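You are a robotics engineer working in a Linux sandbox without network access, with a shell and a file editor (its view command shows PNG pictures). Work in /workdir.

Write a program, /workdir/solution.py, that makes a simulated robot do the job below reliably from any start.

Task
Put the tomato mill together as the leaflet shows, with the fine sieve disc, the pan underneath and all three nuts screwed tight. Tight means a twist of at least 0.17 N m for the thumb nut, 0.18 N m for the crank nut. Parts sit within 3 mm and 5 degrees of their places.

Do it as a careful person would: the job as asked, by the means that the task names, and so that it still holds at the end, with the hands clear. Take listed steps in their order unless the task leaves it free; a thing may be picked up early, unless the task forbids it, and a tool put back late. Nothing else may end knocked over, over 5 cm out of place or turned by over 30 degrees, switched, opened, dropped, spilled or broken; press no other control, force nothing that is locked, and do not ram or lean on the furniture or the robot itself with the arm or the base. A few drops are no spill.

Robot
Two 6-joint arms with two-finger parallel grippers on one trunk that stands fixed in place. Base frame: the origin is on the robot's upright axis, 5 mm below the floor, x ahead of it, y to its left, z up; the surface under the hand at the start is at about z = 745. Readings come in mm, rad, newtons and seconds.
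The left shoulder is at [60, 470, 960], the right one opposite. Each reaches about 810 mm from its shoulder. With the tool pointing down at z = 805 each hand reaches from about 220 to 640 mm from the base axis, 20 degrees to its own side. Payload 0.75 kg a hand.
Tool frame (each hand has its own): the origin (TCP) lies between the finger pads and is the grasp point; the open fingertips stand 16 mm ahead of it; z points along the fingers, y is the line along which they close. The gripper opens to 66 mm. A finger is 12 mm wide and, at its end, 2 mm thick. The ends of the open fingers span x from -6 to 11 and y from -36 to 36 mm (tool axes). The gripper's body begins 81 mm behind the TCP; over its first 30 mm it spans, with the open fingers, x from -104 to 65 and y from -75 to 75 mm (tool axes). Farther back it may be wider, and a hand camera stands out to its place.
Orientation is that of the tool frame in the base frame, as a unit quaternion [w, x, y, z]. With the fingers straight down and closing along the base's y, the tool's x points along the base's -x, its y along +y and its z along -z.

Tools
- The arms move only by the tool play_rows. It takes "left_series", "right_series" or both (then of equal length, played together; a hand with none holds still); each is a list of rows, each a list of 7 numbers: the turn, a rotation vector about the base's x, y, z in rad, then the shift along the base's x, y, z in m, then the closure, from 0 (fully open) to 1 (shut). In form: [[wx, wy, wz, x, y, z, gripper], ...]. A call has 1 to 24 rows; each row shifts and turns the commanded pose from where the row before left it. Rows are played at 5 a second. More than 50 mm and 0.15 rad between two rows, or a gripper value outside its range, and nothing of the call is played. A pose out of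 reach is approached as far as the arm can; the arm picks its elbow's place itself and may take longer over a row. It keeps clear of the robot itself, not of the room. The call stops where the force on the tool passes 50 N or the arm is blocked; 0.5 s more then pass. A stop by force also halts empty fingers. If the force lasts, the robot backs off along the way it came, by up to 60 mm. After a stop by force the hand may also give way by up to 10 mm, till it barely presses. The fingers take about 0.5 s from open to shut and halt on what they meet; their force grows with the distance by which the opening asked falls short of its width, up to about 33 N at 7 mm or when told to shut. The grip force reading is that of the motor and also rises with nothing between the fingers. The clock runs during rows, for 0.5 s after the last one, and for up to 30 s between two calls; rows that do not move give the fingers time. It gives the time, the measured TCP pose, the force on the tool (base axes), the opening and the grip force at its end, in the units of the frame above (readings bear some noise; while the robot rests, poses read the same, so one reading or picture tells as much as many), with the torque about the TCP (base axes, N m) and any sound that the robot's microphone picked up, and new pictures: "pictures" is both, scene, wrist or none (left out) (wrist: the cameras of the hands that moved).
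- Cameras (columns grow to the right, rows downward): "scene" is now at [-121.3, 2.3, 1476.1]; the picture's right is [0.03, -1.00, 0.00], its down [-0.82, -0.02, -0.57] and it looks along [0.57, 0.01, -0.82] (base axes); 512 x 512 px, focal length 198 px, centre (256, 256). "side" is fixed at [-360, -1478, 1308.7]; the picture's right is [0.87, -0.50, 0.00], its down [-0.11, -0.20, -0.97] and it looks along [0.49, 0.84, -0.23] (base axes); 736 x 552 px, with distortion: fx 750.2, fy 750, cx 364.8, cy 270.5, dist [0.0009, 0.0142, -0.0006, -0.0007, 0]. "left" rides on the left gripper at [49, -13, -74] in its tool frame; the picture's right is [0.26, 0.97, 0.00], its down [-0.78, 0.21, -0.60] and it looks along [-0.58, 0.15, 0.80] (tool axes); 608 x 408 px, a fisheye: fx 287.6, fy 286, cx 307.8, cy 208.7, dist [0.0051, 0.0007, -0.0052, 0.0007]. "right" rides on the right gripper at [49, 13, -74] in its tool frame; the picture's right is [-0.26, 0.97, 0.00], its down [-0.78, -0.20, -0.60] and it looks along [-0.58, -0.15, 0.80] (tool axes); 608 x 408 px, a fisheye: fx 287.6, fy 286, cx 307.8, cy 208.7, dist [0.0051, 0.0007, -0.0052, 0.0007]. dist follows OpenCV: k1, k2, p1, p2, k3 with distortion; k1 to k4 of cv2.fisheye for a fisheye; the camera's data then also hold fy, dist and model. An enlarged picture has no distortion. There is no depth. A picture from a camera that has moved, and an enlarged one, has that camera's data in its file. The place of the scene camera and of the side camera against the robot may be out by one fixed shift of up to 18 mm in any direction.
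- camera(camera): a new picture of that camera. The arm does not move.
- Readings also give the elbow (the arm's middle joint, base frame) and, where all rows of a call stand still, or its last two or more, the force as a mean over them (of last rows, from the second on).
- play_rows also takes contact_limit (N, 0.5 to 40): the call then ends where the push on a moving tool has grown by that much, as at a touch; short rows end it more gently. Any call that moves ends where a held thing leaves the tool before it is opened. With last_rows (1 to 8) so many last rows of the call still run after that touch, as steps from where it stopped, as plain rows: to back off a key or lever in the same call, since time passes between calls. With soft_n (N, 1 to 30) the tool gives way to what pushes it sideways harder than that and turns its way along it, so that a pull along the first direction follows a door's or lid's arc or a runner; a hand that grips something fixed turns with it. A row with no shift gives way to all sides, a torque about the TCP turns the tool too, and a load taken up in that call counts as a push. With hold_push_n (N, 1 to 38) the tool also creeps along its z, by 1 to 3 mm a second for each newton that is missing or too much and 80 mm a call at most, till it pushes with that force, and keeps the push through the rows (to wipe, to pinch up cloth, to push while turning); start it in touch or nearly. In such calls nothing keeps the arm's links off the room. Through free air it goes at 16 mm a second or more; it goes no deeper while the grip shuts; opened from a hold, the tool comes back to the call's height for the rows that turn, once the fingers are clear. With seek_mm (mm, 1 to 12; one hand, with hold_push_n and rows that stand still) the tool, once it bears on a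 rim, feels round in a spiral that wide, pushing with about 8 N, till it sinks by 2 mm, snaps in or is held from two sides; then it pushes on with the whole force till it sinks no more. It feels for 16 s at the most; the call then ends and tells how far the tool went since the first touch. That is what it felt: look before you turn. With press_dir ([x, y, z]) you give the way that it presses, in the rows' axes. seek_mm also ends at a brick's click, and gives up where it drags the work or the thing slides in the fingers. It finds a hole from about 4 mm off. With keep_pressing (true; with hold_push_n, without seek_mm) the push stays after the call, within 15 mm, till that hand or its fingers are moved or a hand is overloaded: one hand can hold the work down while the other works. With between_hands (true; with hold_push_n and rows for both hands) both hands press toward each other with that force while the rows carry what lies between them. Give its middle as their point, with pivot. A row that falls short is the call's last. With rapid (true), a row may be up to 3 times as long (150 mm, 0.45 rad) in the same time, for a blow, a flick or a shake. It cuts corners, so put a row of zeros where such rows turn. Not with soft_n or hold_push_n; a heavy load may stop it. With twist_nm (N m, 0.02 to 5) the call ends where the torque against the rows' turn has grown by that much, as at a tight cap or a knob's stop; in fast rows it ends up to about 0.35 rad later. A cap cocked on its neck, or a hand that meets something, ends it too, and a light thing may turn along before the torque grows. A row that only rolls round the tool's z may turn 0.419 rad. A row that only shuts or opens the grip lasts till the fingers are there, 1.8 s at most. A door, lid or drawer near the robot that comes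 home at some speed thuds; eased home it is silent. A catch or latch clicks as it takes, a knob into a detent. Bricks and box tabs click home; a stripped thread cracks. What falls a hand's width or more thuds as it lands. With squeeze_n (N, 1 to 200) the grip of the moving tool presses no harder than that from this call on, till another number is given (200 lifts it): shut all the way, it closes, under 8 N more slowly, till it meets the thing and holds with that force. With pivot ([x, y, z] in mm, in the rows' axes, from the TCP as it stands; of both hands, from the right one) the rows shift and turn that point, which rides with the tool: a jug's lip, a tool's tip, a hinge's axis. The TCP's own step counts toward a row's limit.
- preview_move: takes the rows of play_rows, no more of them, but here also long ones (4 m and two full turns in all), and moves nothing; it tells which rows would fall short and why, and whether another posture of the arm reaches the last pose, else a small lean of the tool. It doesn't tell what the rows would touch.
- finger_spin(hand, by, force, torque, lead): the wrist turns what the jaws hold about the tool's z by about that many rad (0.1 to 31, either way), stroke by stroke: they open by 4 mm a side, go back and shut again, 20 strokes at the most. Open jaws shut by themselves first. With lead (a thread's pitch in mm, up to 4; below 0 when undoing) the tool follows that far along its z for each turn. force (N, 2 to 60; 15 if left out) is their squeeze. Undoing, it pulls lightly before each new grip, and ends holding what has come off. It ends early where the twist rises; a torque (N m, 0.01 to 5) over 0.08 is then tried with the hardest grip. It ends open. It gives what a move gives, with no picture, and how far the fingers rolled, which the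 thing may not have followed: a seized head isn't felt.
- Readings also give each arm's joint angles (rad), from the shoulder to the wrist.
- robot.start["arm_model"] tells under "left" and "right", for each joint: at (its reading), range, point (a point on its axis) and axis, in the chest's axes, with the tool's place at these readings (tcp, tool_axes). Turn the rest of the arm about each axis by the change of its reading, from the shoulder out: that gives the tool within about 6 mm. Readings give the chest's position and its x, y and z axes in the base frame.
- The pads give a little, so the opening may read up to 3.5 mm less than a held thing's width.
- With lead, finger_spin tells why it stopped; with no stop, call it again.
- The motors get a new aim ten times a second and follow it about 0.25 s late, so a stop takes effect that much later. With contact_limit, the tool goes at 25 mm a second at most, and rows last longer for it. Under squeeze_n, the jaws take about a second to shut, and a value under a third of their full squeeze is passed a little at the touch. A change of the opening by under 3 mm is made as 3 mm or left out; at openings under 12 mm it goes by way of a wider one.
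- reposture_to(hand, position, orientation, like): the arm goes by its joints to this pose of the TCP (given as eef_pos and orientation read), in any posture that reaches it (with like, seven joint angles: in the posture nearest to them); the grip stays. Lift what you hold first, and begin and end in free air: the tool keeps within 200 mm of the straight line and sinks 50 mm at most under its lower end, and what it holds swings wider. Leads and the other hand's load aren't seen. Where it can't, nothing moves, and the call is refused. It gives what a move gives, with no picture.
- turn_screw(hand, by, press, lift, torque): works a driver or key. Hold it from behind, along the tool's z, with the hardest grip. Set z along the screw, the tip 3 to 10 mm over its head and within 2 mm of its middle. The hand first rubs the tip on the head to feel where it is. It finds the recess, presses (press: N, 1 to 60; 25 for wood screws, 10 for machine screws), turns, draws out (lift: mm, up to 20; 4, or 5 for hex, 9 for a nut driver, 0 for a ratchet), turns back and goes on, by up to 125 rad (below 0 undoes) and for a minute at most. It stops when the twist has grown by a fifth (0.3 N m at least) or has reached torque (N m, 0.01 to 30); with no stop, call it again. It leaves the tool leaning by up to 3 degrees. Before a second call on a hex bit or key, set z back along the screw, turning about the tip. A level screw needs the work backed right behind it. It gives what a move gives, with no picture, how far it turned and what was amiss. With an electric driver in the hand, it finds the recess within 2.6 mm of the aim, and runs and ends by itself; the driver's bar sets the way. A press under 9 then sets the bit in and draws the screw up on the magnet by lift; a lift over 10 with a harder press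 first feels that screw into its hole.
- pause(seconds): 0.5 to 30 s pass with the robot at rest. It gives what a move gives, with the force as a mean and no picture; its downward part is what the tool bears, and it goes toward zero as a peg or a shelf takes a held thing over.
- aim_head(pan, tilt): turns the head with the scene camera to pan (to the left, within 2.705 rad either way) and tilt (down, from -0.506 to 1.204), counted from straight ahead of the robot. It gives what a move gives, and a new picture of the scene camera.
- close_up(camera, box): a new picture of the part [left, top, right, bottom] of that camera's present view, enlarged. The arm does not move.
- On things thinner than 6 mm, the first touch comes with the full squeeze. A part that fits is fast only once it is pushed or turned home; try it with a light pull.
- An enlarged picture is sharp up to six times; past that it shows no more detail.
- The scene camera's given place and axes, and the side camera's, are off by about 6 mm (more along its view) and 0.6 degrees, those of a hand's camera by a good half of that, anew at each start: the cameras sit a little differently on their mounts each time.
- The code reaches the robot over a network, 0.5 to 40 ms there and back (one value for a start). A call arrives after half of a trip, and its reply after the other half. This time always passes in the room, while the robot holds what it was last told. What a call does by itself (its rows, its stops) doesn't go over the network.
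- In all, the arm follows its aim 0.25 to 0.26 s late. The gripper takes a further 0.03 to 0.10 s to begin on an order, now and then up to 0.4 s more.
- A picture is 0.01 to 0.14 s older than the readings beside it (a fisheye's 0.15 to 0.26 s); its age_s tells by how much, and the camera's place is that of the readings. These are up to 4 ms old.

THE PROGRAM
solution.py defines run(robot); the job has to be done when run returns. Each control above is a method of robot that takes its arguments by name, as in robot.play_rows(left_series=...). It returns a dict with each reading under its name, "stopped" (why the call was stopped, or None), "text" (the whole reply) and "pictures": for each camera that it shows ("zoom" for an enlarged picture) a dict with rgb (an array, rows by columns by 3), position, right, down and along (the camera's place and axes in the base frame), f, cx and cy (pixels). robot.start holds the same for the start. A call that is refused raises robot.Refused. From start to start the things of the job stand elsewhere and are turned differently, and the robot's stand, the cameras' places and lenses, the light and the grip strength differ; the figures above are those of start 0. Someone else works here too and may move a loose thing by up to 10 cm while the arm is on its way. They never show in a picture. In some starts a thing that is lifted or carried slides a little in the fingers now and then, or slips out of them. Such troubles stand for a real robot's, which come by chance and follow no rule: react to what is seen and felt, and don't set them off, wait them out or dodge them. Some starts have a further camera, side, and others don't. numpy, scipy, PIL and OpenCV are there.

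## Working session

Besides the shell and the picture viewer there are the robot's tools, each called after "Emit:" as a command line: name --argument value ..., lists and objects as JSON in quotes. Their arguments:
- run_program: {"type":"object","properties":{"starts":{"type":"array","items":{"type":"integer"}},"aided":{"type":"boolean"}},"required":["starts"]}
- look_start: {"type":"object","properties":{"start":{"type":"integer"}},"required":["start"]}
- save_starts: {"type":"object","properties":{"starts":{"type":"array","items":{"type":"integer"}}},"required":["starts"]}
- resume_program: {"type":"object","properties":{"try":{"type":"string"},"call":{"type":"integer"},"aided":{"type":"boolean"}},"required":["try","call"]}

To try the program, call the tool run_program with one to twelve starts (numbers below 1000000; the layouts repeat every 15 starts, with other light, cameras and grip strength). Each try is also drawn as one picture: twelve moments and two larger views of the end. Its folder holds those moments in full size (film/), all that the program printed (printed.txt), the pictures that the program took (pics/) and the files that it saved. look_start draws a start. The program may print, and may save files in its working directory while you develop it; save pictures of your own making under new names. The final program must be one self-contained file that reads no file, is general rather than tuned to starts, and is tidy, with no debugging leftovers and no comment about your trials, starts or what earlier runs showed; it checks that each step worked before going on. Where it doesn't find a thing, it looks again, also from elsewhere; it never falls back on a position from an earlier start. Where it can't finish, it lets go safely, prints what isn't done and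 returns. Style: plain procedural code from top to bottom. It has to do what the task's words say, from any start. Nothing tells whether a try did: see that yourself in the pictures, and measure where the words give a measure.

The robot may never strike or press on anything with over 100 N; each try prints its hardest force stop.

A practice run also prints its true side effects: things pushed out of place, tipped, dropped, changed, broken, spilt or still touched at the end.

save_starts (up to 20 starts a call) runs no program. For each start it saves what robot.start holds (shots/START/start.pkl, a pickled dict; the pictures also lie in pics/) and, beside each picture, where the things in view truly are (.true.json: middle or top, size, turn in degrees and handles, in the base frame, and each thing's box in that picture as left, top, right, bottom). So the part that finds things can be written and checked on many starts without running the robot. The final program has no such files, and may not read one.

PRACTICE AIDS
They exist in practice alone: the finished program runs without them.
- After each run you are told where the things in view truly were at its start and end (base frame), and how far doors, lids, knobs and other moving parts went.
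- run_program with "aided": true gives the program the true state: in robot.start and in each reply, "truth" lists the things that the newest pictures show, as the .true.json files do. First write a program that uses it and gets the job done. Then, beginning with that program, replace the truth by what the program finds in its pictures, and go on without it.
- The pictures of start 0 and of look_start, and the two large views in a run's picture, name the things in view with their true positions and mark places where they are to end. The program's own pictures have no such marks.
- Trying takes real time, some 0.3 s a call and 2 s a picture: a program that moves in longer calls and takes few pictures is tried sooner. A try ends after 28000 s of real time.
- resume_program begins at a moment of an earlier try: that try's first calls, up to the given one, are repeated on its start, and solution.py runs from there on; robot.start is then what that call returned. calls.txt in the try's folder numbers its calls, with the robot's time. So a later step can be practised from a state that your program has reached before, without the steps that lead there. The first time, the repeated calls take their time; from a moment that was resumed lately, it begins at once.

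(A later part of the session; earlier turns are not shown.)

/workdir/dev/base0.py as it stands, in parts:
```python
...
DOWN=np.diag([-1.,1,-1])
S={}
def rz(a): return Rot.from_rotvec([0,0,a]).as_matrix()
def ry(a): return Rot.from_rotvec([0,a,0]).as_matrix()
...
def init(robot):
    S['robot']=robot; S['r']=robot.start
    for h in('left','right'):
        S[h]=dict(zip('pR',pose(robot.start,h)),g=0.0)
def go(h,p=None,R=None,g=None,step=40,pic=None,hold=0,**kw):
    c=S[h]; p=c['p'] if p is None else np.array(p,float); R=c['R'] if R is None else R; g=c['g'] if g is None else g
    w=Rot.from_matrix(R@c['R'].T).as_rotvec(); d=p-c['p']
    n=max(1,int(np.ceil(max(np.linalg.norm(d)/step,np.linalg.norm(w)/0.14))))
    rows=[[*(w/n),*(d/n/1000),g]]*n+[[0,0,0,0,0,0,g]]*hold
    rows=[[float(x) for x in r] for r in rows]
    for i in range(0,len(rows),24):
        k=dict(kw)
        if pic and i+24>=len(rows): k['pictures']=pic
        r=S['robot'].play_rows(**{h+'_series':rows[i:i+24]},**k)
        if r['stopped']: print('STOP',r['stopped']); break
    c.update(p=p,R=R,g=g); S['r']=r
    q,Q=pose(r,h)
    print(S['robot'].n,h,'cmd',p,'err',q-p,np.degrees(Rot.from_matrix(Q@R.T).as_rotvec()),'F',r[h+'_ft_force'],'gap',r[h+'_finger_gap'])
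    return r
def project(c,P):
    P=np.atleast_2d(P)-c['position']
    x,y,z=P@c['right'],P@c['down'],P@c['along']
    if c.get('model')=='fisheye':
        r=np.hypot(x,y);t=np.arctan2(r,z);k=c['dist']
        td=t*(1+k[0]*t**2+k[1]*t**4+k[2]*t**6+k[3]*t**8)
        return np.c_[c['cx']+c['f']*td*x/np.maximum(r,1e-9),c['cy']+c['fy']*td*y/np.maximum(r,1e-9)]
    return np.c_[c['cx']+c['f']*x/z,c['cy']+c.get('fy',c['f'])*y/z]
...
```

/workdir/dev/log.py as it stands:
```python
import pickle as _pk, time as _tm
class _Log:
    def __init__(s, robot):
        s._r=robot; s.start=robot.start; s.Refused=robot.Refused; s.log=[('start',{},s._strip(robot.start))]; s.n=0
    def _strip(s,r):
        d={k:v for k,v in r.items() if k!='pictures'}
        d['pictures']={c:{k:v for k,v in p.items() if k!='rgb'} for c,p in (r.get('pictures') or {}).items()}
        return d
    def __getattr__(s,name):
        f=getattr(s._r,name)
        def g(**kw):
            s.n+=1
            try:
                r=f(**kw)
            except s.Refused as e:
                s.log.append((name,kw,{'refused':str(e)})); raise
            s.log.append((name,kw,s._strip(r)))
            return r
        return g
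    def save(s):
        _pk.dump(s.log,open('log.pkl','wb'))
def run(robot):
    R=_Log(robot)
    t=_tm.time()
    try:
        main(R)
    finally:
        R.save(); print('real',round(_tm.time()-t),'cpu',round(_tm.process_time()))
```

View /tmp/m.png

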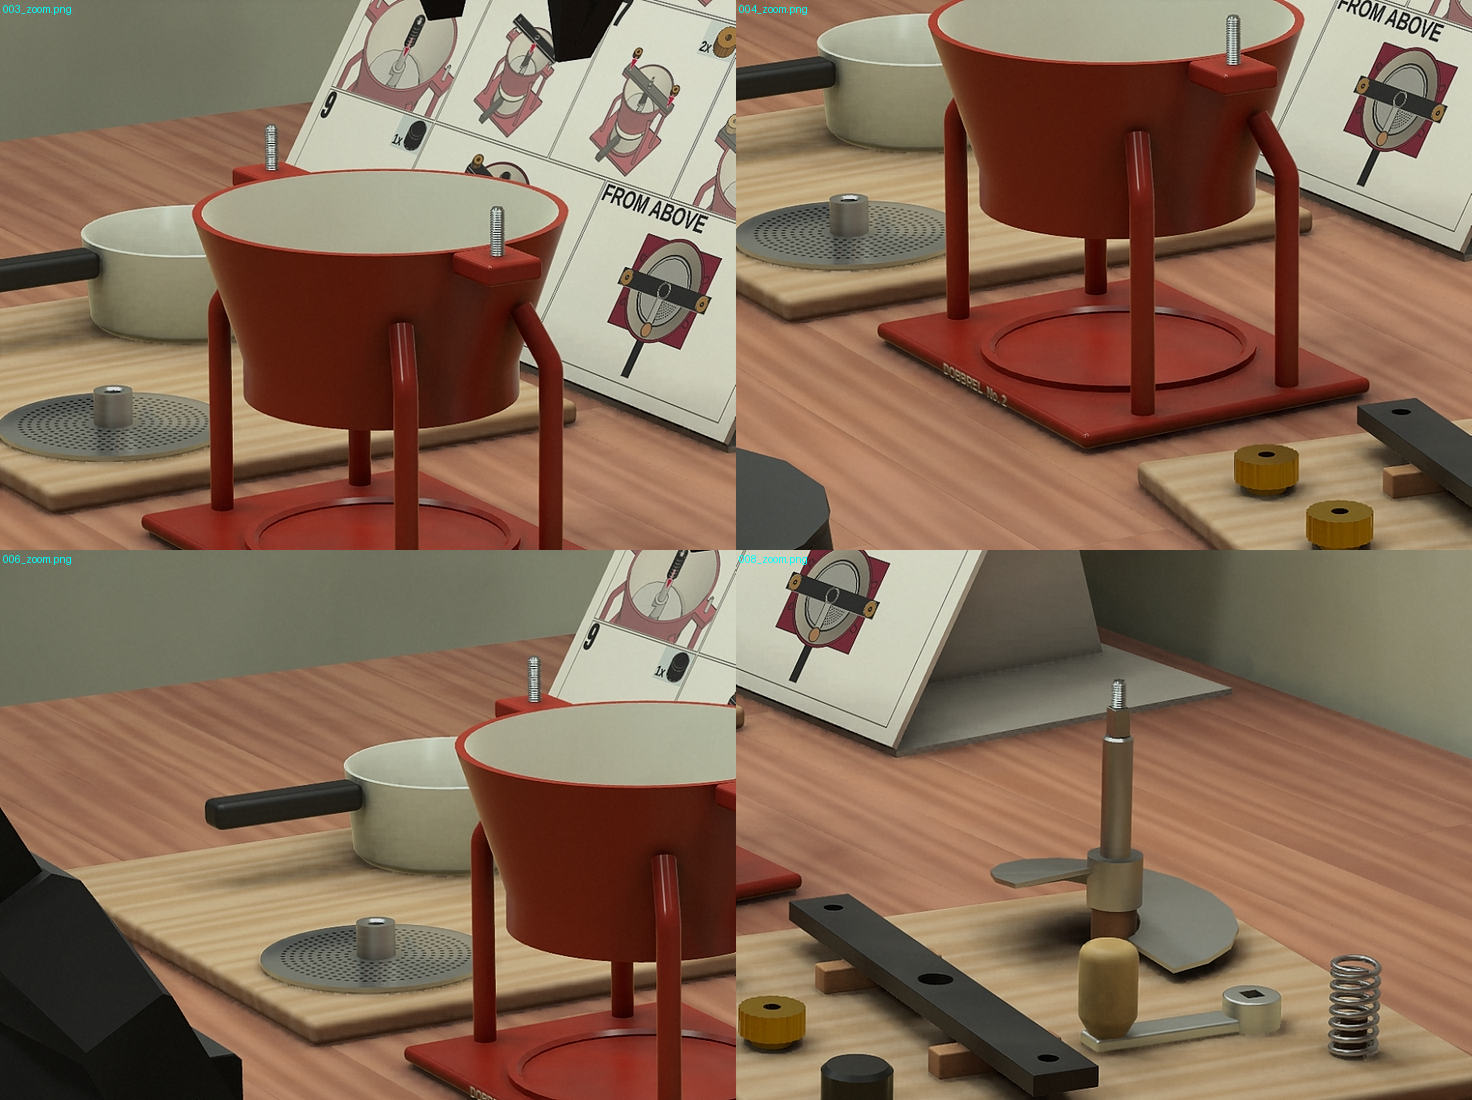

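```bash
cd /workdir
cat > dev/kin0.py <<'E'
import pickle,numpy as np
from scipy.spatial.transform import Rotation as Rot
np.set_printoptions(precision=3,suppress=True,linewidth=160)
def fk(m,q):
    R=np.eye(3);t=np.zeros(3);pts=[];axs=[]
    for a0,p,a,qi in zip(m['at'],m['point'],m['axis'],q):
        p=np.array(p);a=np.array(a)
        pts.append(R@p+t);axs.append(R@a)
        Q=Rot.from_rotvec(a*(qi-a0)).as_matrix()
        t=t+R@(p-Q@p);R=R@Q
    return R@m['tcp']+t,R@np.array(m['tool_axes']).T,np.array(pts),np.array(axs)
if __name__=='__main__':
  for s in (0,3):
    d=pickle.load(open(f'shots/{s}/start.pkl','rb'))
    for h in('left','right'):
        p,R,P,A=fk(d['arm_model'][h],[0]*7)
        print(h,p,R.ravel());print(np.c_[P,A][[1,3,4,5,6]])
E
python3 dev/kin0.py
cat > dev/e3.py <<'E'
def main(robot):
    init(robot)
    go('right',[260,-470,1080],DOWN)
    a=np.radians(-45)
    R=rz(a)@ry(-0.5)@rz(np.pi/2)@DOWN
    u=rz(a)@[1,0,0]
    P=np.array([499,21,880])-70*u
    go('left',[330,200,1020],R)
    r=go('left',P-60*R[:,2],R,pic='wrist',hold=2)
    robot.close_up(camera='side',box=[260,150,460,350])
    r=go('left',P,R,pic='wrist',hold=2,step=10)
    robot.close_up(camera='side',box=[260,150,460,350])
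    r=go('left',g=1.0,hold=3,pic='wrist')
    for i in range(5):
        r=go('left',P-u*6*(i+1),R,hold=2,step=3,pic='scene')
        print([(t['centre'],t['yaw'],t['tilt']) for t in r['truth'] if t['name']=='mill frame'])
        if np.linalg.norm(r['left_ft_force'])>25: break
    robot.close_up(camera='side',box=[260,150,460,350])
    r=go('left',g=0.0,hold=3)
    r=go('left',S['left']['p']-60*R[:,2],R,pic='both')
E
cat dev/base0.py dev/e3.py dev/log.py > solution.py
```

```text
left [119.431 469.966 799.783] [ 1.     0.001 -0.001 -0.001  1.    -0.     0.001  0.     1.   ]
[[ 60.    470.     -0.     -0.      1.      0.   ]
 [119.48  469.997 300.037  -0.      1.      0.   ]
 [119.555 469.959 500.03    0.      0.     -1.   ]
 [119.546 469.985 600.056  -0.      1.      0.   ]
 [119.537 469.954 704.771  -0.      0.     -1.   ]]
right [ 119.404 -470.099  799.827] [ 1.    -0.001 -0.001  0.001  1.    -0.     0.001  0.     1.   ]
[[  60.    -470.       0.       0.       1.       0.   ]
 [ 119.541 -470.053  300.013    0.       1.       0.   ]
 [ 119.565 -469.998  499.979    0.       0.       1.   ]
 [ 119.53  -470.009  599.999   -0.       1.       0.   ]
 [ 119.45  -470.026  704.813    0.      -0.       1.   ]]
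left [119.482 470.02  799.77 ] [ 1.     0.001 -0.001 -0.001  1.     0.     0.001 -0.     1.   ]
[[ 60.    470.      0.      0.      1.      0.   ]
 [119.506 469.986 300.014   0.      1.      0.   ]
 [119.54  469.999 500.078   0.     -0.     -1.   ]
 [119.554 469.993 600.04    0.      1.     -0.   ]
 [119.512 469.999 704.756   0.     -0.     -1.   ]]
right [ 119.539 -469.941  799.71 ] [ 1.    -0.001 -0.001  0.001  1.    -0.     0.001  0.     1.   ]
[[  60.    -470.       0.       0.       1.       0.   ]
 [ 119.575 -470.043  300.007    0.       1.      -0.   ]
 [ 119.619 -469.98   499.999    0.      -0.       1.   ]
 [ 119.641 -470.02   599.99     0.       1.       0.   ]
 [ 119.676 -469.952  704.701    0.      -0.       1.   ]]
```

Emit:
run_program --starts '[0]' --aided true

```text
start 0: the program ran to its end; ended at 21 s after 15 calls; force stops 0; side effects: none; picture: runs/006_start0/film.png
truly, at the start (base frame, mm): mill frame middle [499.0, 21.0, 828.0], turned -89.0 degrees; catch pan middle [554.0, 367.0, 778.0], turned -89.0 degrees; fine sieve disc middle [475.0, 216.0, 765.0], turned -89.0 degrees; paddle rotor middle [616.0, -200.0, 809.0], turned -99.0 degrees; coil spring middle [619.0, -335.0, 771.0], turned -99.0 degrees; cross bar middle [510.0, -236.0, 768.0], turned -99.0 degrees; crank middle [578.0, -290.0, 774.0], turned -99.0 degrees; thumb nut middle [460.0, -156.0, 761.0], turned -99.0 degrees; thumb nut middle [449.0, -222.0, 761.0], turned -99.0 degrees; crank nut middle [438.0, -292.0, 763.0], turned -99.0 degrees; crank board middle [542.0, -241.0, 758.0], turned -99.0 degrees
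truly, at the end (base frame, mm): mill frame middle [482.0, 37.0, 828.0], turned -89.0 degrees; catch pan middle [554.0, 367.0, 778.0], turned -89.0 degrees; fine sieve disc middle [475.0, 216.0, 765.0], turned -89.0 degrees; paddle rotor middle [616.0, -200.0, 809.0], turned -99.0 degrees; coil spring middle [619.0, -335.0, 771.0], turned -99.0 degrees; cross bar middle [510.0, -236.0, 768.0], turned -99.0 degrees; crank middle [578.0, -290.0, 774.0], turned -99.0 degrees; thumb nut middle [460.0, -156.0, 761.0], turned -99.0 degrees; thumb nut middle [449.0, -222.0, 761.0], turned -99.0 degrees; crank nut middle [438.0, -292.0, 763.0], turned -99.0 degrees; coarse sieve disc middle [610.0, 218.0, 766.0], turned -89.0 degrees; pan board middle [541.0, 292.0, 750.0], turned -89.0 degrees; crank board middle [542.0, -241.0, 758.0], turned -99.0 degrees; checked towel middle [517.0, -588.0, 767.0], its own corners [[489.0, -580.0, 746.0], [610.0, -531.0, 746.0], [622.0, -621.0, 746.0], [375.0, -690.0, 746.0]], 23% lying open; mill leaflet middle [792.0, 288.0, 878.0], turned -88.0 degrees
1 right cmd [ 260. -470. 1080.] err [ 0.3 -0.4  5.5] [ 0.46  0.   -0.34] F [6.2, 0.5, 2.9] gap 66.1
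2 left cmd [ 330.  200. 1020.] err [-1.4 -0.7  0.7] [ 0.74 -0.03 -0.14] F [6.3, -5.5, 2.7] gap 66.1
3 left cmd [429.16  90.84 932.65] err [-3.06  4.76  1.65] [ 0.44 -0.33  0.17] F [-4.5, 5.3, 1.3] gap 66.1
5 left cmd [449.5  70.5 880. ] err [-4.5  4.6  0.1] [ 0.45 -0.06  0.23] F [-6.3, 6.7, 1.4] gap 66.1
7 left cmd [449.5  70.5 880. ] err [-3.6  4.   0.7] [ 0.15 -0.06  0.7 ] F [-4.6, 4.4, 4.1] gap 6.4
8 left cmd [445.26  74.74 880.  ] err [0.54 0.06 0.6 ] [-0.07 -0.42  0.62] F [10.0, -10.2, 2.9] gap 6.7
[([498.0, 21.0, 828.0], -89.0, 0)]
9 left cmd [441.02  78.98 880.  ] err [ 1.58 -1.08  0.6 ] [-0.24 -0.85  0.23] F [12.8, -12.8, 2.7] gap 6.7
[([495.0, 24.0, 828.0], -90.0, 0)]
10 left cmd [436.77  83.23 880.  ] err [ 1.83 -1.03  0.6 ] [-0.16 -0.7   0.17] F [13.1, -11.7, 2.0] gap 6.7
[([491.0, 28.0, 828.0], -90.0, 0)]
11 left cmd [432.53  87.47 880.  ] err [ 2.07 -1.27  0.7 ] [-0.2  -0.68  0.32] F [12.5, -11.9, 2.5] gap 6.7
[([487.0, 32.0, 828.0], -90.0, 0)]
12 left cmd [428.29  91.71 880.  ] err [ 1.51 -0.41  0.8 ] [-0.2  -0.68  0.32] F [9.7, -9.8, 0.4] gap 6.7
[([482.0, 37.0, 828.0], -89.0, 0)]
14 left cmd [428.29  91.71 880.  ] err [ 1.51 -0.61  0.8 ] [-0.21 -0.66  0.42] F [1.1, 0.2, 1.1] gap 65.5
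15 left cmd [407.95 112.05 932.65] err [ 1.75  1.35 -6.65] [0.63 0.02 0.73] F [8.3, -7.3, -3.4] gap 65.5
real 20 cpu 0
```

```bash
cd /workdir
cat > dev/ortho.py <<'E'
import pickle,numpy as np,cv2,sys
sys.path.insert(0,'dev')
from base0 import project
ims=[]
for s in range(15):
    d=pickle.load(open(f'shots/{s}/start.pkl','rb'));c=d['pictures']['scene']
    X,Y=np.meshgrid(np.arange(900,0,-3.),np.arange(600,-600,-3.),indexing='ij')
    uv=project(c,np.c_[X.ravel(),Y.ravel(),np.full(X.size,742.)]).reshape(*X.shape,2).astype('f4')
    im=cv2.remap(c['rgb'],uv[...,0],uv[...,1],cv2.INTER_CUBIC)
    cv2.rectangle(im,((600-16)//3,(900-376)//3),((600+136)//3,(900-224)//3),(0,255,0),1)
    cv2.putText(im,str(s),(5,20),0,0.6,(0,255,255),2)
    ims.append(im)
ims.append(ims[0]*0)
cv2.imwrite('/tmp/m.png',np.vstack([np.hstack(ims[i:i+4]) for i in range(0,16,4)])[...,::-1])
E
python3 dev/ortho.py
```

```text
(no output)
```

View /tmp/m.png

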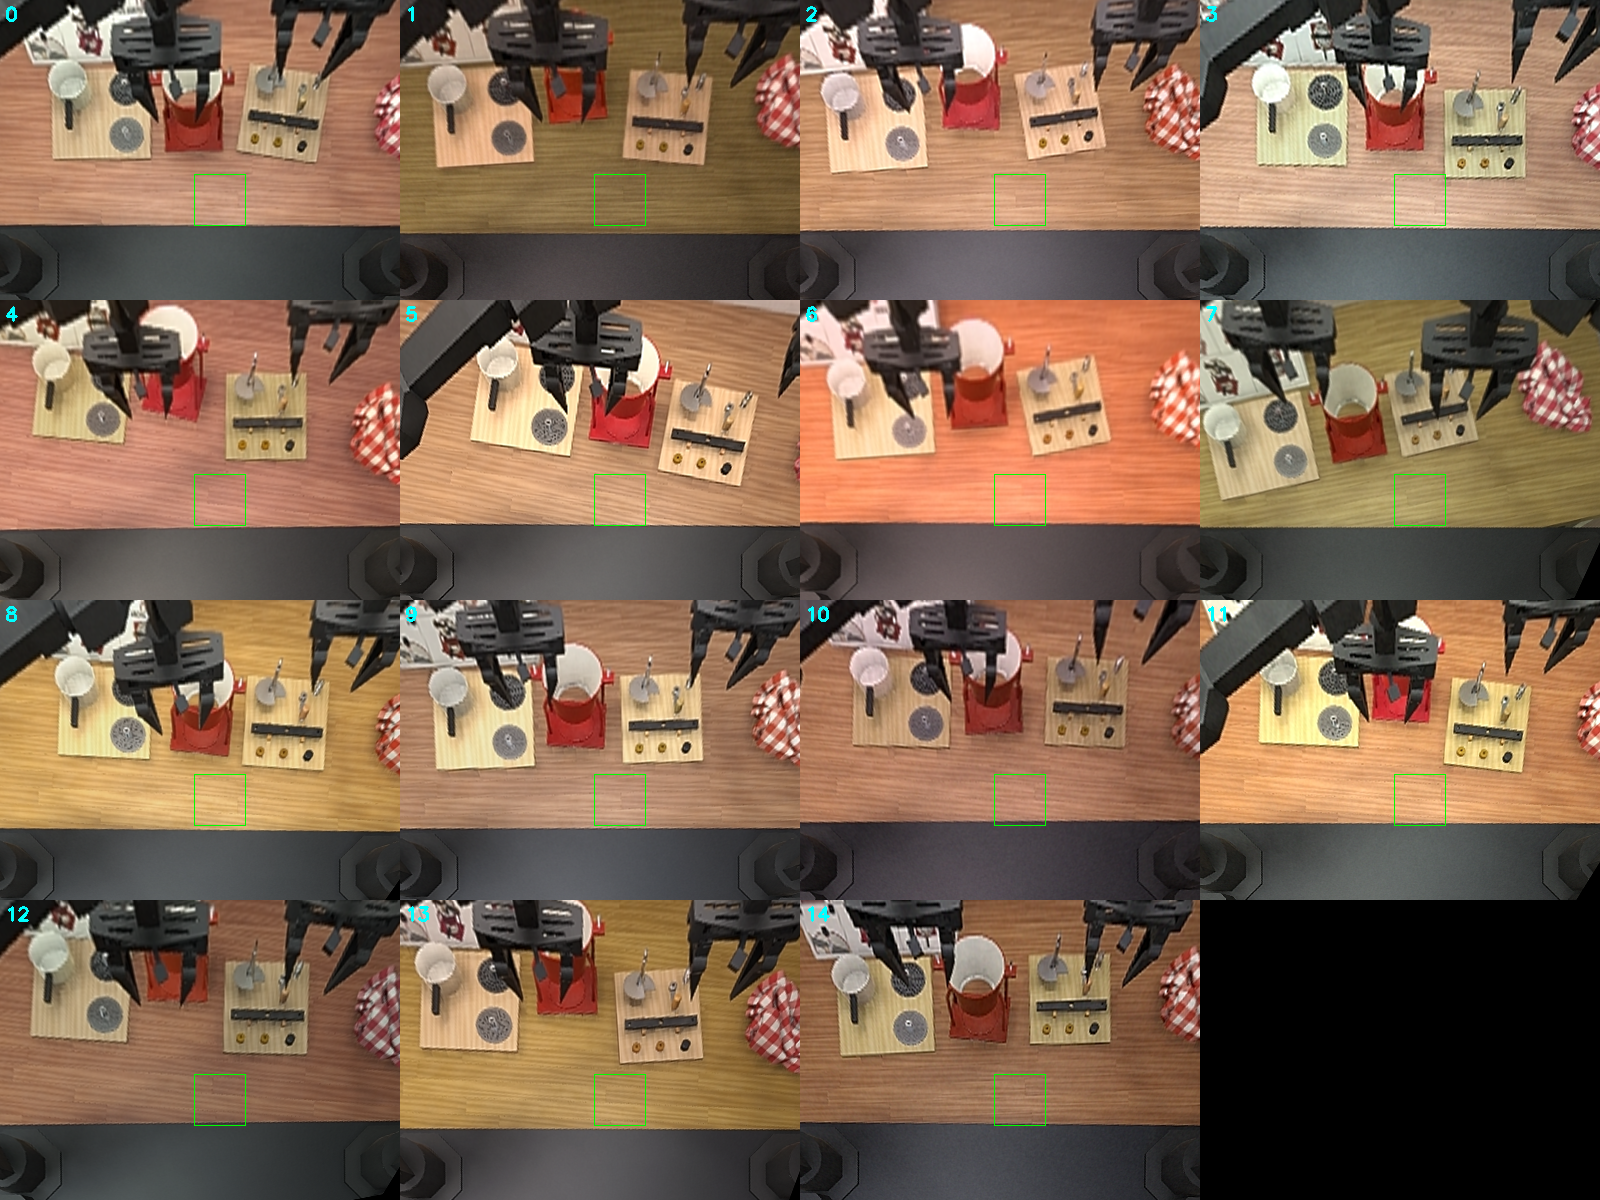

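```bash
cd /workdir; cat > dev/data.py <<'E'
import pickle,glob,json,numpy as np,cv2
def load(run):
    """list of dicts: call idx, camera name, picture, last readings"""
    L=pickle.load(open(run+'/log.pkl','rb'))
    files=sorted(glob.glob(run+'/pics/*_zoom.png'),key=lambda f:int(f.split('/')[-1].split('_')[0]))
    out=[];k=0;last=L[0][2]
    for i,(n,kw,r) in enumerate(L):
        if 'left_eef_pos' in r: last=r
        if 'zoom' in r.get('pictures',{}):
            p=dict(r['pictures']['zoom']);p['file']=files[k];k+=1
            p.update(cam=kw['camera'],call=i,read=last);out.append(p)
    return out
def rgb(p): return cv2.imread(p['file'])[...,::-1].copy()
E
cat > dev/sfm.py <<'E'
import sys;sys.path.insert(0,'dev')
from data import *
from scipy.spatial.transform import Rotation as Rot
import scipy.sparse as sp
from scipy.sparse.csgraph import connected_components
run=sys.argv[1]
V=[p for p in load(run) if p['cam'] in('left','right')]
masks={}
for h in('left','right'):
    st=np.array([cv2.GaussianBlur(rgb(p).max(2),(0,0),2) for p in V if p['cam']==h])
    m=(np.percentile(st,70,axis=0)>100).astype('u1');masks[h]=cv2.erode(m,np.ones((15,15)))
sift=cv2.SIFT_create(1500,contrastThreshold=0.01,enable_precise_upscale=True)
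for p in V:
    k,d=sift.detectAndCompute(cv2.cvtColor(rgb(p),cv2.COLOR_RGB2GRAY),masks[p['cam']])
    p['n']=(np.array([x.pt for x in k])-[p['cx'],p['cy']])/p['f'];p['d']=np.sqrt(d/d.sum(1,keepdims=True))
    p['R']=np.c_[p['right'],p['down'],p['along']]
off=np.cumsum([0]+[len(p['n']) for p in V]);E=[]
for i,a in enumerate(V):
    for j,b in enumerate(V[:i]):
        if np.linalg.norm(a['position']-b['position'])>330: continue
        s=a['d']@b['d'].T;k=s.argmax(1);s1=s[np.arange(len(k)),k].copy();mut=s.argmax(0)[k]==np.arange(len(k));s[np.arange(len(k)),k]=0
        ok=np.nonzero((1-s1<0.55*(1-s.max(1)))&mut)[0]
        if len(ok)<20: continue
        Em,m=cv2.findEssentialMat(a['n'][ok],b['n'][k[ok]],np.eye(3),cv2.RANSAC,0.999,1.0/a['f'])
        ok=ok[m.ravel()>0]
        if len(ok)>=18: E.append(np.c_[off[i]+ok,off[j]+k[ok]])
E=np.vstack(E);N=off[-1]
nc,lab=connected_components(sp.coo_matrix((np.ones(len(E)),E.T),(N,N)),directed=False)
cam=np.repeat(np.arange(len(V)),np.diff(off));uv=np.vstack([p['n'] for p in V])
cnt=np.bincount(lab);u=np.bincount(np.unique(lab*1000+cam)//1000)
good=((cnt>=3)&(cnt==u))[lab];cam,uv=cam[good],uv[good];pt=np.unique(lab[good],return_inverse=True)[1]
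R=np.array([p['R'] for p in V]);C=np.array([p['position'] for p in V]);C0=C.copy();f=V[0]['f']
d=np.einsum('nij,nj->ni',R[cam],np.c_[uv,np.ones(len(uv))]);t=np.where(d[:,2]<-0.3,(760-C[cam,2])/d[:,2],500)
X=np.array([np.bincount(pt,(C[cam]+d*t[:,None])[:,k])/np.bincount(pt) for k in range(3)]).T
print(len(X),len(pt),f)
for it,sc in enumerate([30]*4+[10]*4+[3]*4+[1]*8+[.5]*10):
    D=X[pt]-C[cam];Y=np.einsum('nji,nj->ni',R[cam],D);Y[:,2]=np.maximum(Y[:,2],30);r=(Y[:,:2]/Y[:,2:]-uv)*f
    J=np.zeros((len(pt),2,3));J[:,0,0]=J[:,1,1]=f/Y[:,2];J[:,:,2]=-f*Y[:,:2]/Y[:,2:]**2
    JX=J@R[cam].transpose(0,2,1);Jc=np.concatenate([np.cross(JX,D[:,None]),-JX],2)
    w=1/np.sqrt(1+(r**2).sum(1)/sc**2);JX=JX*w[:,None,None];Jc=Jc*w[:,None,None];rw=(r*w[:,None]).ravel()
    A=sp.bsr_matrix((Jc,cam,np.arange(len(pt)+1)),(2*len(pt),6*len(V))).tocsr();B=sp.bsr_matrix((JX,pt,np.arange(len(pt)+1)),(2*len(pt),3*len(X))).tocsr()
    H=np.zeros((len(X),3,3));np.add.at(H,pt,JX.transpose(0,2,1)@JX);H+=np.eye(3)*(1e-2 if it<6 else 1e-4)
    Hi=sp.bsr_matrix((np.linalg.inv(H),np.arange(len(X)),np.arange(len(X)+1)));W=A.T@B
    pr=np.tile([0,0,0,1,1,1],len(V))*1e-3
    Sx=(A.T@A-W@Hi@W.T).toarray()+np.diag(pr+1e-6);g=A.T@rw-W@(Hi@(B.T@rw))+pr*np.c_[C*0,C-C0].ravel()
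    dc=-np.linalg.solve(Sx,g);dx=-Hi@(B.T@rw+W.T@dc);dc=dc.reshape(-1,6)
    R=Rot.from_rotvec(dc[:,:3]).as_matrix()@R;C=C+dc[:,3:];X=X+dx.reshape(-1,3)
print('median px',np.median(np.linalg.norm(r,axis=1)),np.bincount(cam,np.linalg.norm(r,axis=1)<1).astype(int))
for p,a,b in zip(V,R,C): p['Rt']=a;p['Ct']=b;del p['d']
pickle.dump((V,X,cam,pt,uv,np.linalg.norm(r,axis=1)),open(run+'/sfm.pkl','wb'))
np.set_printoptions(precision=2,suppress=True,linewidth=160)
for p in V[::6]:
    print(p['cam'],np.array(p['read'][p['cam']+'_joint angles']),p['Ct']-p['position'],np.degrees(Rot.from_matrix(p['Rt']@p['R'].T).as_rotvec()))
E
time python3 dev/sfm.py runs/005_start0; python3 dev/sfm.py runs/005_start15 | head -5
```

```text
4222 25724 281.2
median px 0.28670087024215646 [ 59 267 312 270  43 129 279 113 137 160 285 273 117 229 231 134 309 160
 119 149 202 350 212  81 266 160 287 296 114 265 205 100 283 181 216 215
 201 307 170 169 304 162 165 371 262 120 276 317 169 302 200 163 199 157
 346 251 147 162 200 129 159 209 320 222 392 271 423 349 362 275 223 340
 141 153 175 221 471 327 410 341  76 232 127 333 191 253 413 303 355 311]
right [0.68 1.01 0.   0.24 0.18 1.8  1.26] [ 5.41  0.96 -4.47] [ 0.05 -0.93 -1.16]
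right [ 0.6   0.27  0.    1.46 -0.04  1.34 -0.02] [ 3.11  0.18 -4.8 ] [-0.55 -0.19 -0.55]
right [-0.06  0.4   0.    1.29  0.13  1.48 -0.93] [ 1.03 -4.82 -3.23] [-1.49  0.13 -0.74]
right [ 0.7   0.5   0.    1.04 -0.14  1.51  1.26] [ 4.88 -3.27 -5.71] [-0.21 -0.47 -0.48]
right [ 0.37  0.17  0.    1.59  0.36  1.4  -0.9 ] [-0.9   2.01 -3.77] [-1.07 -0.04 -0.85]
right [ 0.23 -0.23  0.    2.06  0.16  1.38  0.71] [-0.57 -3.89 -3.51] [-1.24 -0.37 -0.74]
right [0.4  0.09 0.   1.68 0.18 1.29 0.14] [ 2.53 -1.08 -4.26] [-0.73 -0.25 -0.72]
right [0.69 0.16 0.   1.64 0.09 1.17 1.36] [ 2.44 -1.16 -6.15] [-0.45 -0.49 -0.63]
left [0.3  0.29 0.   1.43 0.01 1.44 0.91] [3.6  2.83 0.46] [-3.52 -0.38 -1.03]
left [ 0.41  0.4   0.    1.36  0.04  1.43 -0.37] [ 1.28  3.29 -3.73] [-3.73 -0.72 -0.91]
left [-0.01 -0.17  0.    2.01  0.02  1.33  0.27] [ 3.55  6.64 -1.64] [-2.78 -1.22 -0.81]
left [ 0.26 -0.08  0.    2.01  0.01  1.25 -0.04] [ 0.96  4.22 -1.64] [-3.28 -0.9  -0.63]
left [ 0.05 -0.07  0.    2.2   0.01  1.05 -0.99] [-0.11  7.11 -6.59] [-2.92 -1.68 -0.25]
left [ 0.46  0.08  0.    1.63  0.02  1.47 -0.14] [ 1.27  3.57 -1.09] [-3.76 -0.43 -1.08]
left [0.87 0.3  0.   1.43 0.03 1.42 0.45] [-2.77 -1.24  5.41] [-3.94  0.98 -1.03]
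4789 27944 281.2
median px 0.2884368176938916 [118 368 429 260  68 163 339 160 201 183 382 273 146 293 256 162 401 214
 212 219 298 469 287 102 367 256 424 423 141 393 286 131 427 219 289 219
 293 420 201 208 344 190 250 440 354 114 272 245 190 288 180 137 198 158
 241 206 127 127 159 114 153 169 272 200 413 219 367 346 292 230 243 293
real	0m59.575s
user	1m46.451s
sys	0m0.628s
```

```bash
cd /workdir; cat > dev/kin.py <<'E'
import numpy as np
from scipy.spatial.transform import Rotation as Rot
np.set_printoptions(precision=2,suppress=True,linewidth=170)
SH={'left':np.array([60,470,960.]),'right':np.array([60,-470,960.])}
def rz(a): c,s=np.cos(a),np.sin(a);return np.array([[c,-s,0],[s,c,0],[0,0,1.]])
def ry(a): c,s=np.cos(a),np.sin(a);return np.array([[c,0,s],[0,1.,0],[-s,0,c]])
def rx(a): c,s=np.cos(a),np.sin(a);return np.array([[1.,0,0],[0,c,-s],[0,s,c]])
def chain(h,q):
    R0=rz(q[0]);R1=R0@ry(q[1]);e=SH[h]+R1@[59.55,0,300];R2=R1@ry(q[2]);w=e+R2[:,2]*300
    R3=R2@rz(q[3]);R4=R3@ry(q[4]);R5=R4@rz(q[5]);p=w+R5[:,2]*199.8
    return p,R5,np.array([SH[h],SH[h],e,w,w,w]),np.array([R0[:,2],R0[:,1],R0[:,1],R2[:,2],R3[:,1],R4[:,2]])
def ik(h,p,R):
    w=p-R[:,2]*199.8-SH[h];q0=np.arctan2(w[1],w[0]);r=np.hypot(*w[:2]);d=np.linalg.norm(w)
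    a=np.hypot(59.55,300);b=300;o=np.arctan2(59.55,300)
    g=np.arccos(np.clip((d*d-a*a-b*b)/(2*a*b),-1,1))
    q1=np.arctan2(r,w[2])-np.arctan2(b*np.sin(g),a+b*np.cos(g))-o;q2=g+o
    M=(rz(q0)@ry(q1+q2)).T@R
    return np.array([q0,q1,q2,np.arctan2(M[1,2],M[0,2]),np.arccos(M[2,2]),np.arctan2(M[2,1],-M[2,0])])
def pose(r,h):
    w,x,y,z=r[h+'_orientation']
    return np.array(r[h+'_eef_pos'],float),Rot.from_quat([x,y,z,w]).as_matrix()
def joints(r,h):
    s=1 if h=='right' else -1
    return np.array(r[h+'_joint angles'])[[0,1,3,4,5,6]]*[s,1,1,s,1,s]
E
cat > dev/fitkin.py <<'E'
import sys,pickle;sys.path.insert(0,'dev')
from kin import *
from scipy.optimize import least_squares
V,X,*_=pickle.load(open(sys.argv[1]+'/sfm.pkl','rb'))
M={}
for h in SH:
    W=[p for p in V if p['cam']==h]
    M[h]=(np.mean([pose(p['read'],h)[1].T@(p['position']-pose(p['read'],h)[0]) for p in W],0),Rot.from_matrix([pose(p['read'],h)[1].T@p['R'] for p in W]).mean().as_matrix())
    for p in W:
        R=Rot.from_matrix(p['R']).as_matrix()@M[h][1].T;t=p['position']-R@M[h][0];p['q']=ik(h,t,R)
        t,R,P,A=chain(h,p['q'])
        e,w=P[2],P[3]
        ms=[(0.8,SH[h]+0.7*(e-SH[h]),1),(0.7,e+0.55*(w-e),2),(0.9,w+R@[0,0,90],5)]
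        p['g']=np.array([sum(A[j]@np.cross(c-P[j],[0,0,-9.81*m])/1000 for m,c,l in ms if j<=l) for j in range(6)])
        p['g'][5]=A[5]@np.cross(R[:,0],[0,0,-.1])
        p['gx']=A@np.cross(R[:,0],[0,0,-.1])
        p['tau']=np.array([A[j]@(np.cross(t-P[j],p['read'][h+'_ft_force'])/1000+p['read'][h+'_wrist_torque']) for j in range(6)])
    np.set_printoptions(precision=4);print(h,M[h]);np.set_printoptions(precision=2)
    print(np.std([p['q']-joints(p['read'],h) for p in W],0)*1000,np.mean([p['q']-joints(p['read'],h) for p in W],0)*1000, 'g',np.mean([p['g'] for p in W],0),np.std([p['g'] for p in W],0),'tau',np.std([p['tau'] for p in W],0))
def fit(feat,name,show=False):
    nf=len(feat(V[0]));n=6+6*nf
    F=[np.array(feat(p)) for p in V]
    def res(x,full=False):
        G=Rot.from_rotvec(x[:3]/57.3).as_matrix();o=[]
        for p,f in zip(V,F):
            h=p['cam'];y=x[7:7+n] if h=='left' else x[7+n:]
            t,R,_,_=chain(h,p['q']+(y[6:].reshape(-1,6)*f).sum(0)/57.3)
            C=t+R@(M[h][0]+y[:3]);Rc=R@Rot.from_rotvec(y[3:6]/57.3).as_matrix()@M[h][1]
            D=G@p['Rt']@Rc.T
            o.append(np.r_[G@(p['Ct']-[450,0,1000])*(1+x[6]/100)+[450,0,1000]+x[3:6]-C,np.array([D[2,1]-D[1,2],D[0,2]-D[2,0],D[1,0]-D[0,1]])/2*57.3*4])
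        return np.array(o) if full else np.r_[np.ravel(o),x*0.2]
    s=least_squares(res,np.zeros(7+2*n),loss='soft_l1',f_scale=0.5,max_nfev=15);r=res(s.x,True)
    print(name,'rms mm',r[:,:3].std(0),'deg',r[:,3:].std(0)/4,'med',np.median(abs(r),0)/[1,1,1,4,4,4]);print(s.x[:7]);print(np.hstack(s.x[7:].reshape(2,-1,6)))
    if show:
        for p,a in zip(V,r): print(p['cam'][0],p['q'],a/[1,1,1,4,4,4])
    return s.x
if __name__=='__main__':
    fit(lambda p:[np.ones(6)],'off')
    fit(lambda p:[np.ones(6),p['g']],'off+g')
    fit(lambda p:[np.ones(6),p['g'],np.tanh(p['g']/0.03),p['gx'],p['tau']],'off+g+sign+gx+tau')
E
python3 dev/fitkin.py runs/005_start0;python3 dev/fitkin.py runs/005_start15 | tail -n +9
```

```text
left (array([ 48.9098, -13.532 , -72.2924]), array([[ 0.2565, -0.7756, -0.5768],
       [ 0.9665,  0.206 ,  0.1529],
       [ 0.0003, -0.5967,  0.8025]]))
[0.56 2.61 4.93 0.71 2.47 0.86] [ 0.12 -0.82  1.26 -0.17 -1.02 -0.79] g [ 0.    6.7   3.64  0.01 -0.02  0.  ] [0.   1.78 0.13 0.06 0.08 0.01] tau [0.31 0.85 2.99 0.12 2.05 0.03]
right (array([ 47.3129,  12.3265, -73.796 ]), array([[-0.2555, -0.7761, -0.5765],
       [ 0.9668, -0.2049, -0.1527],
       [ 0.0004, -0.5964,  0.8027]]))
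[0.72 2.65 5.04 1.01 2.56 0.79] [ 0.07 -0.34  0.15 -0.08 -0.58  0.98] g [ 0.    5.73  3.71 -0.05  0.03 -0.01] [0.   2.16 0.12 0.09 0.07 0.01] tau [0.35 0.65 2.87 0.17 1.9  0.03]
off rms mm [1.43 0.55 1.43] deg [0.18 0.19 0.18] med [0.23 0.29 0.31 0.05 0.05 0.03]
[ 0.95 -1.2   0.1   3.15 -2.08  3.57 -1.53]
[[ 0.81 -0.89 -3.62 -0.38  0.02  1.19 -3.05 -0.13  9.81 -0.22 -0.08  0.05]
 [ 0.37 -0.07 -0.47 -2.2  -2.06  0.55 -0.22 -0.37  0.07 -0.69 -1.07  0.37]]
off+g rms mm [1.34 1.44 1.34] deg [0.19 0.2  0.24] med [0.52 0.71 0.47 0.04 0.08 0.07]
[ 0.83 -1.04  0.13  1.51 -0.95  1.13 -1.56]
[[ 0.93 -0.46 -0.23 -0.44  0.04  0.99 -2.02  0.56  1.77 -0.15 -0.06 -0.2 ]
 [ 0.44 -0.32 -0.34 -2.43 -2.04  0.82 -0.02  0.45  0.16 -0.69 -2.59  0.7 ]
 [-0.   -0.01  0.07  0.3   0.2  -0.    0.   -0.05  0.28 -0.27 -0.52  0.08]]
off+g+sign+gx+tau rms mm [1.53 0.55 0.91] deg [0.12 0.14 0.18] med [0.23 0.25 0.39 0.05 0.07 0.03]
[ 0.95 -1.21  0.09  3.75 -2.18  1.28 -1.51]
[[ 0.71 -0.83 -3.45 -0.26 -0.11  1.17 -3.19 -0.13 10.3  -0.23 -0.2   0.04]
 [ 0.36  0.41 -0.52 -2.09 -2.43  0.56 -0.26 -0.06 -0.27 -0.68 -1.41  0.37]
 [-0.   -0.11  0.21  0.35 -0.33 -0.02 -0.   -0.04  0.22  0.12  0.12  0.08]
 [ 0.    0.41 -0.52 -0.02  0.01  0.06 -0.   -0.06 -0.27 -0.02 -0.02  0.21]
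 [-0.    0.18  1.33 -0.67 -1.65 -0.02 -0.   -1.33  0.5  -0.86 -0.88  0.08]
 [ 0.03  0.16 -0.   -0.06  0.01  0.   -0.03  0.02  0.    0.09  0.01 -0.21]]
off rms mm [1.54 0.76 1.1 ] deg [0.16 0.15 0.2 ] med [0.24 0.2  0.26 0.05 0.04 0.03]
[-0.37 -1.42 -0.27  4.3  -2.06  3.31 -0.18]
[[-0.85  1.95  3.73  0.18 -0.1   0.16  3.22  0.97 -2.55  0.21 -0.2   0.26]
 [ 0.47 -0.05 -0.46 -2.24 -2.11  1.5  -0.19 -0.18 -0.06 -0.74 -1.09  0.62]]
off+g rms mm [1.49 0.77 0.94] deg [0.14 0.14 0.2 ] med [0.24 0.2  0.32 0.05 0.05 0.03]
[-0.38 -1.41 -0.28  4.61 -2.15  2.05 -0.18]
[[-0.86  1.91  3.56  0.17 -0.12  0.19  3.23  0.96 -2.17  0.22 -0.21  0.26]
 [ 0.49  0.32 -1.86 -2.26 -2.35  1.51 -0.21 -0.01 -0.94 -0.73 -1.22  0.6 ]
 [-0.   -0.04  0.41 -0.16 -0.52  1.39 -0.   -0.02  0.26  0.08 -0.24  1.43]]
off+g+sign+gx+tau rms mm [1.53 0.76 0.71] deg [0.11 0.13 0.2 ] med [0.21 0.19 0.29 0.04 0.05 0.03]
[-0.37 -1.43 -0.29  4.6  -2.18  1.82 -0.19]
[[-0.83  1.94  3.64  0.19 -0.07  0.17  3.13  0.96 -2.09  0.22 -0.3   0.27]
 [ 0.47  0.29 -0.79 -2.23 -2.41  1.51 -0.21 -0.03 -0.39 -0.73 -1.3   0.62]
 [-0.   -0.06  0.38 -0.29  0.18 -0.05  0.   -0.02  0.24  0.22 -0.26 -0.12]
 [ 0.    0.29 -0.79  0.02 -0.09  0.12  0.   -0.03 -0.39 -0.03  0.01  0.14]
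 [-0.    1.94  1.45  0.31  0.45 -0.05  0.   -0.86  0.44 -0.74 -0.76 -0.12]
 [ 0.    0.08  0.01  0.02  0.01 -0.07 -0.   -0.    0.01  0.02 -0.    0.11]]
```

```bash
cd /workdir; cat > /tmp/a.py <<'E'
import sys;sys.path.insert(0,'dev');sys.argv=['', 'runs/005_start15']
from fitkin import *
import io,contextlib
b=io.StringIO()
with contextlib.redirect_stdout(b): fit(lambda p:[np.ones(6),p['g']],'off+g',True)
L=b.getvalue().split('\n')[5:]
for p,l in list(zip(V,L)):
    h=p['cam'];t,R=pose(p['read'],h)
    a=np.array(l.split('[')[2].rstrip(']').split(),float)
    if abs(a[:3]).max()>1 or p['call']<30: print(p['call'],l,'mount',R.T@(p['position']-t))
E
python3 /tmp/a.py | tail -n +9
```

```text
13 r [0.68 0.97 0.3  0.17 1.77 1.24] [-0.15 -1.52  0.39 -0.01 -0.    0.03] mount [ 47.42  12.38 -73.97]
15 r [ 0.39  0.38  1.27  0.01  1.51 -0.7 ] [ 0.16 -0.33 -0.27 -0.01 -0.01  0.02] mount [ 47.24  12.55 -73.74]
17 r [ 0.56 -0.07  1.88 -0.05  1.24  0.03] [-0.03 -0.08 -0.   -0.03 -0.02 -0.  ] mount [ 47.    12.48 -74.14]
19 r [ 1.01  0.93  0.24 -0.02  1.97  0.25] [ 0.44  0.61 -0.44 -0.38  0.13  0.05] mount [ 47.28  12.39 -74.01]
21 r [ 0.13  0.46  1.21 -0.08  1.34 -0.69] [-0.37  0.56 -1.09 -0.03 -0.1  -0.05] mount [ 47.54  12.5  -73.72]
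23 r [ 0.55  0.64  0.85 -0.01  1.65  0.11] [ 0.24  0.3  -0.13 -0.08  0.06  0.05] mount [ 47.32  12.23 -73.82]
25 r [ 0.62  0.28  1.46 -0.05  1.33 -0.02] [ 0.02  0.57 -0.07 -0.06 -0.07 -0.34] mount [ 47.59  12.64 -73.9 ]
27 r [ 0.69  0.94  0.25 -0.05  1.93  0.62] [ 0.06 -1.69  0.91  0.26 -0.44  0.57] mount [ 47.23  12.08 -74.18]
29 r [ 0.06 -0.18  2.2   0.1   1.02 -0.15] [-0.3   0.03 -0.13  0.03  0.03  0.01] mount [ 47.49  12.38 -73.58]
41 r [ 0.73  0.91  0.29 -0.15  2.01 -0.61] [-0.75 -4.37  0.4   0.34 -0.38 -1.42] mount [ 47.64  12.37 -73.76]
104 l [-0.72  0.93  0.23  0.04  1.79 -0.47] [ 5.81 -0.45  4.26 -0.28 -0.05  0.33] mount [ 49.09 -13.65 -72.44]
116 l [-0.94  0.94  0.24  0.18  1.93 -0.27] [ 5.47  0.11  5.29 -0.84 -0.58  0.48] mount [ 48.86 -13.44 -72.2 ]
120 l [-0.8   0.94  0.28  0.1   1.99  0.49] [ 7.65  1.81  0.02 -0.3  -0.1   0.7 ] mount [ 48.91 -13.71 -72.26]
132 l [-0.73  1.01  0.2  -0.17  1.85 -0.45] [ 4.39 -2.93  3.91 -0.2  -0.46  0.16] mount [ 48.8  -13.43 -72.27]
140 l [-1.07  0.83  0.56  0.11  1.91 -1.66] [-0.9  -0.46 -1.03  0.12  0.04  0.09] mount [ 48.79 -13.77 -72.31]
152 l [-0.74  0.88  0.31  0.08  2.04 -0.6 ] [ 7.49  3.08  1.97 -0.42 -0.41  0.49] mount [ 48.94 -13.68 -72.17]
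156 l [-0.53  0.59  0.96 -0.12  1.81 -0.24] [-0.78  0.2  -1.05 -0.07 -0.14 -0.15] mount [ 48.99 -13.2  -72.3 ]
```

```bash
cd /workdir
cat > dev/e4.py <<'E'
def main(robot):
    init(robot)
    go('left',[260,470,1080],DOWN)
    h='right'
    R=rz(1.0)@DOWN
    go(h,[300,-60,1000],R,hold=2)
    go(h,[300,-60,920],R,hold=2)
    for i in range(3):
        r=robot.pause(seconds=2); print(r[h+'_eef_pos'],r[h+'_ft_force'])
    q0=ik(h,S[h]['p'],S[h]['R'])
    D=[]
    for j,st in enumerate([0.001,0.001,0.002,0.003,0.003,0.003]):
        for k in list(range(1,9))+list(range(7,-9,-1))+list(range(-7,1)):
            q=q0.copy();q[j]+=st*k*1.5
            p,Q,_,_=chain(h,q)
            r=go(h,p,Q)
            D.append((j,q,{a:b for a,b in r.items() if a!='pictures'}))
    rng=np.random.default_rng(0)
    for i in range(60):
        q=q0+rng.normal(size=6)*0.04
        if i>=30: q=ik(h,np.array([rng.uniform(300,520),rng.uniform(-450,-150),rng.uniform(900,1000)]),rz(rng.uniform(-1,1))@ry(-rng.uniform(0,.7))@DOWN)
        p,Q,_,_=chain(h,q)
        r=go(h,p,Q,step=20,hold=1)
        D.append((6+i//30,q,{a:b for a,b in r.items() if a!='pictures'}))
    import pickle;pickle.dump(D,open('D.pkl','wb'))
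E
cat dev/kin.py dev/base0.py dev/e4.py dev/log.py | sed "s/^    print(S\['robot'\].n,h,'cmd'.*//" > solution.py
```

```text
(no output)
```

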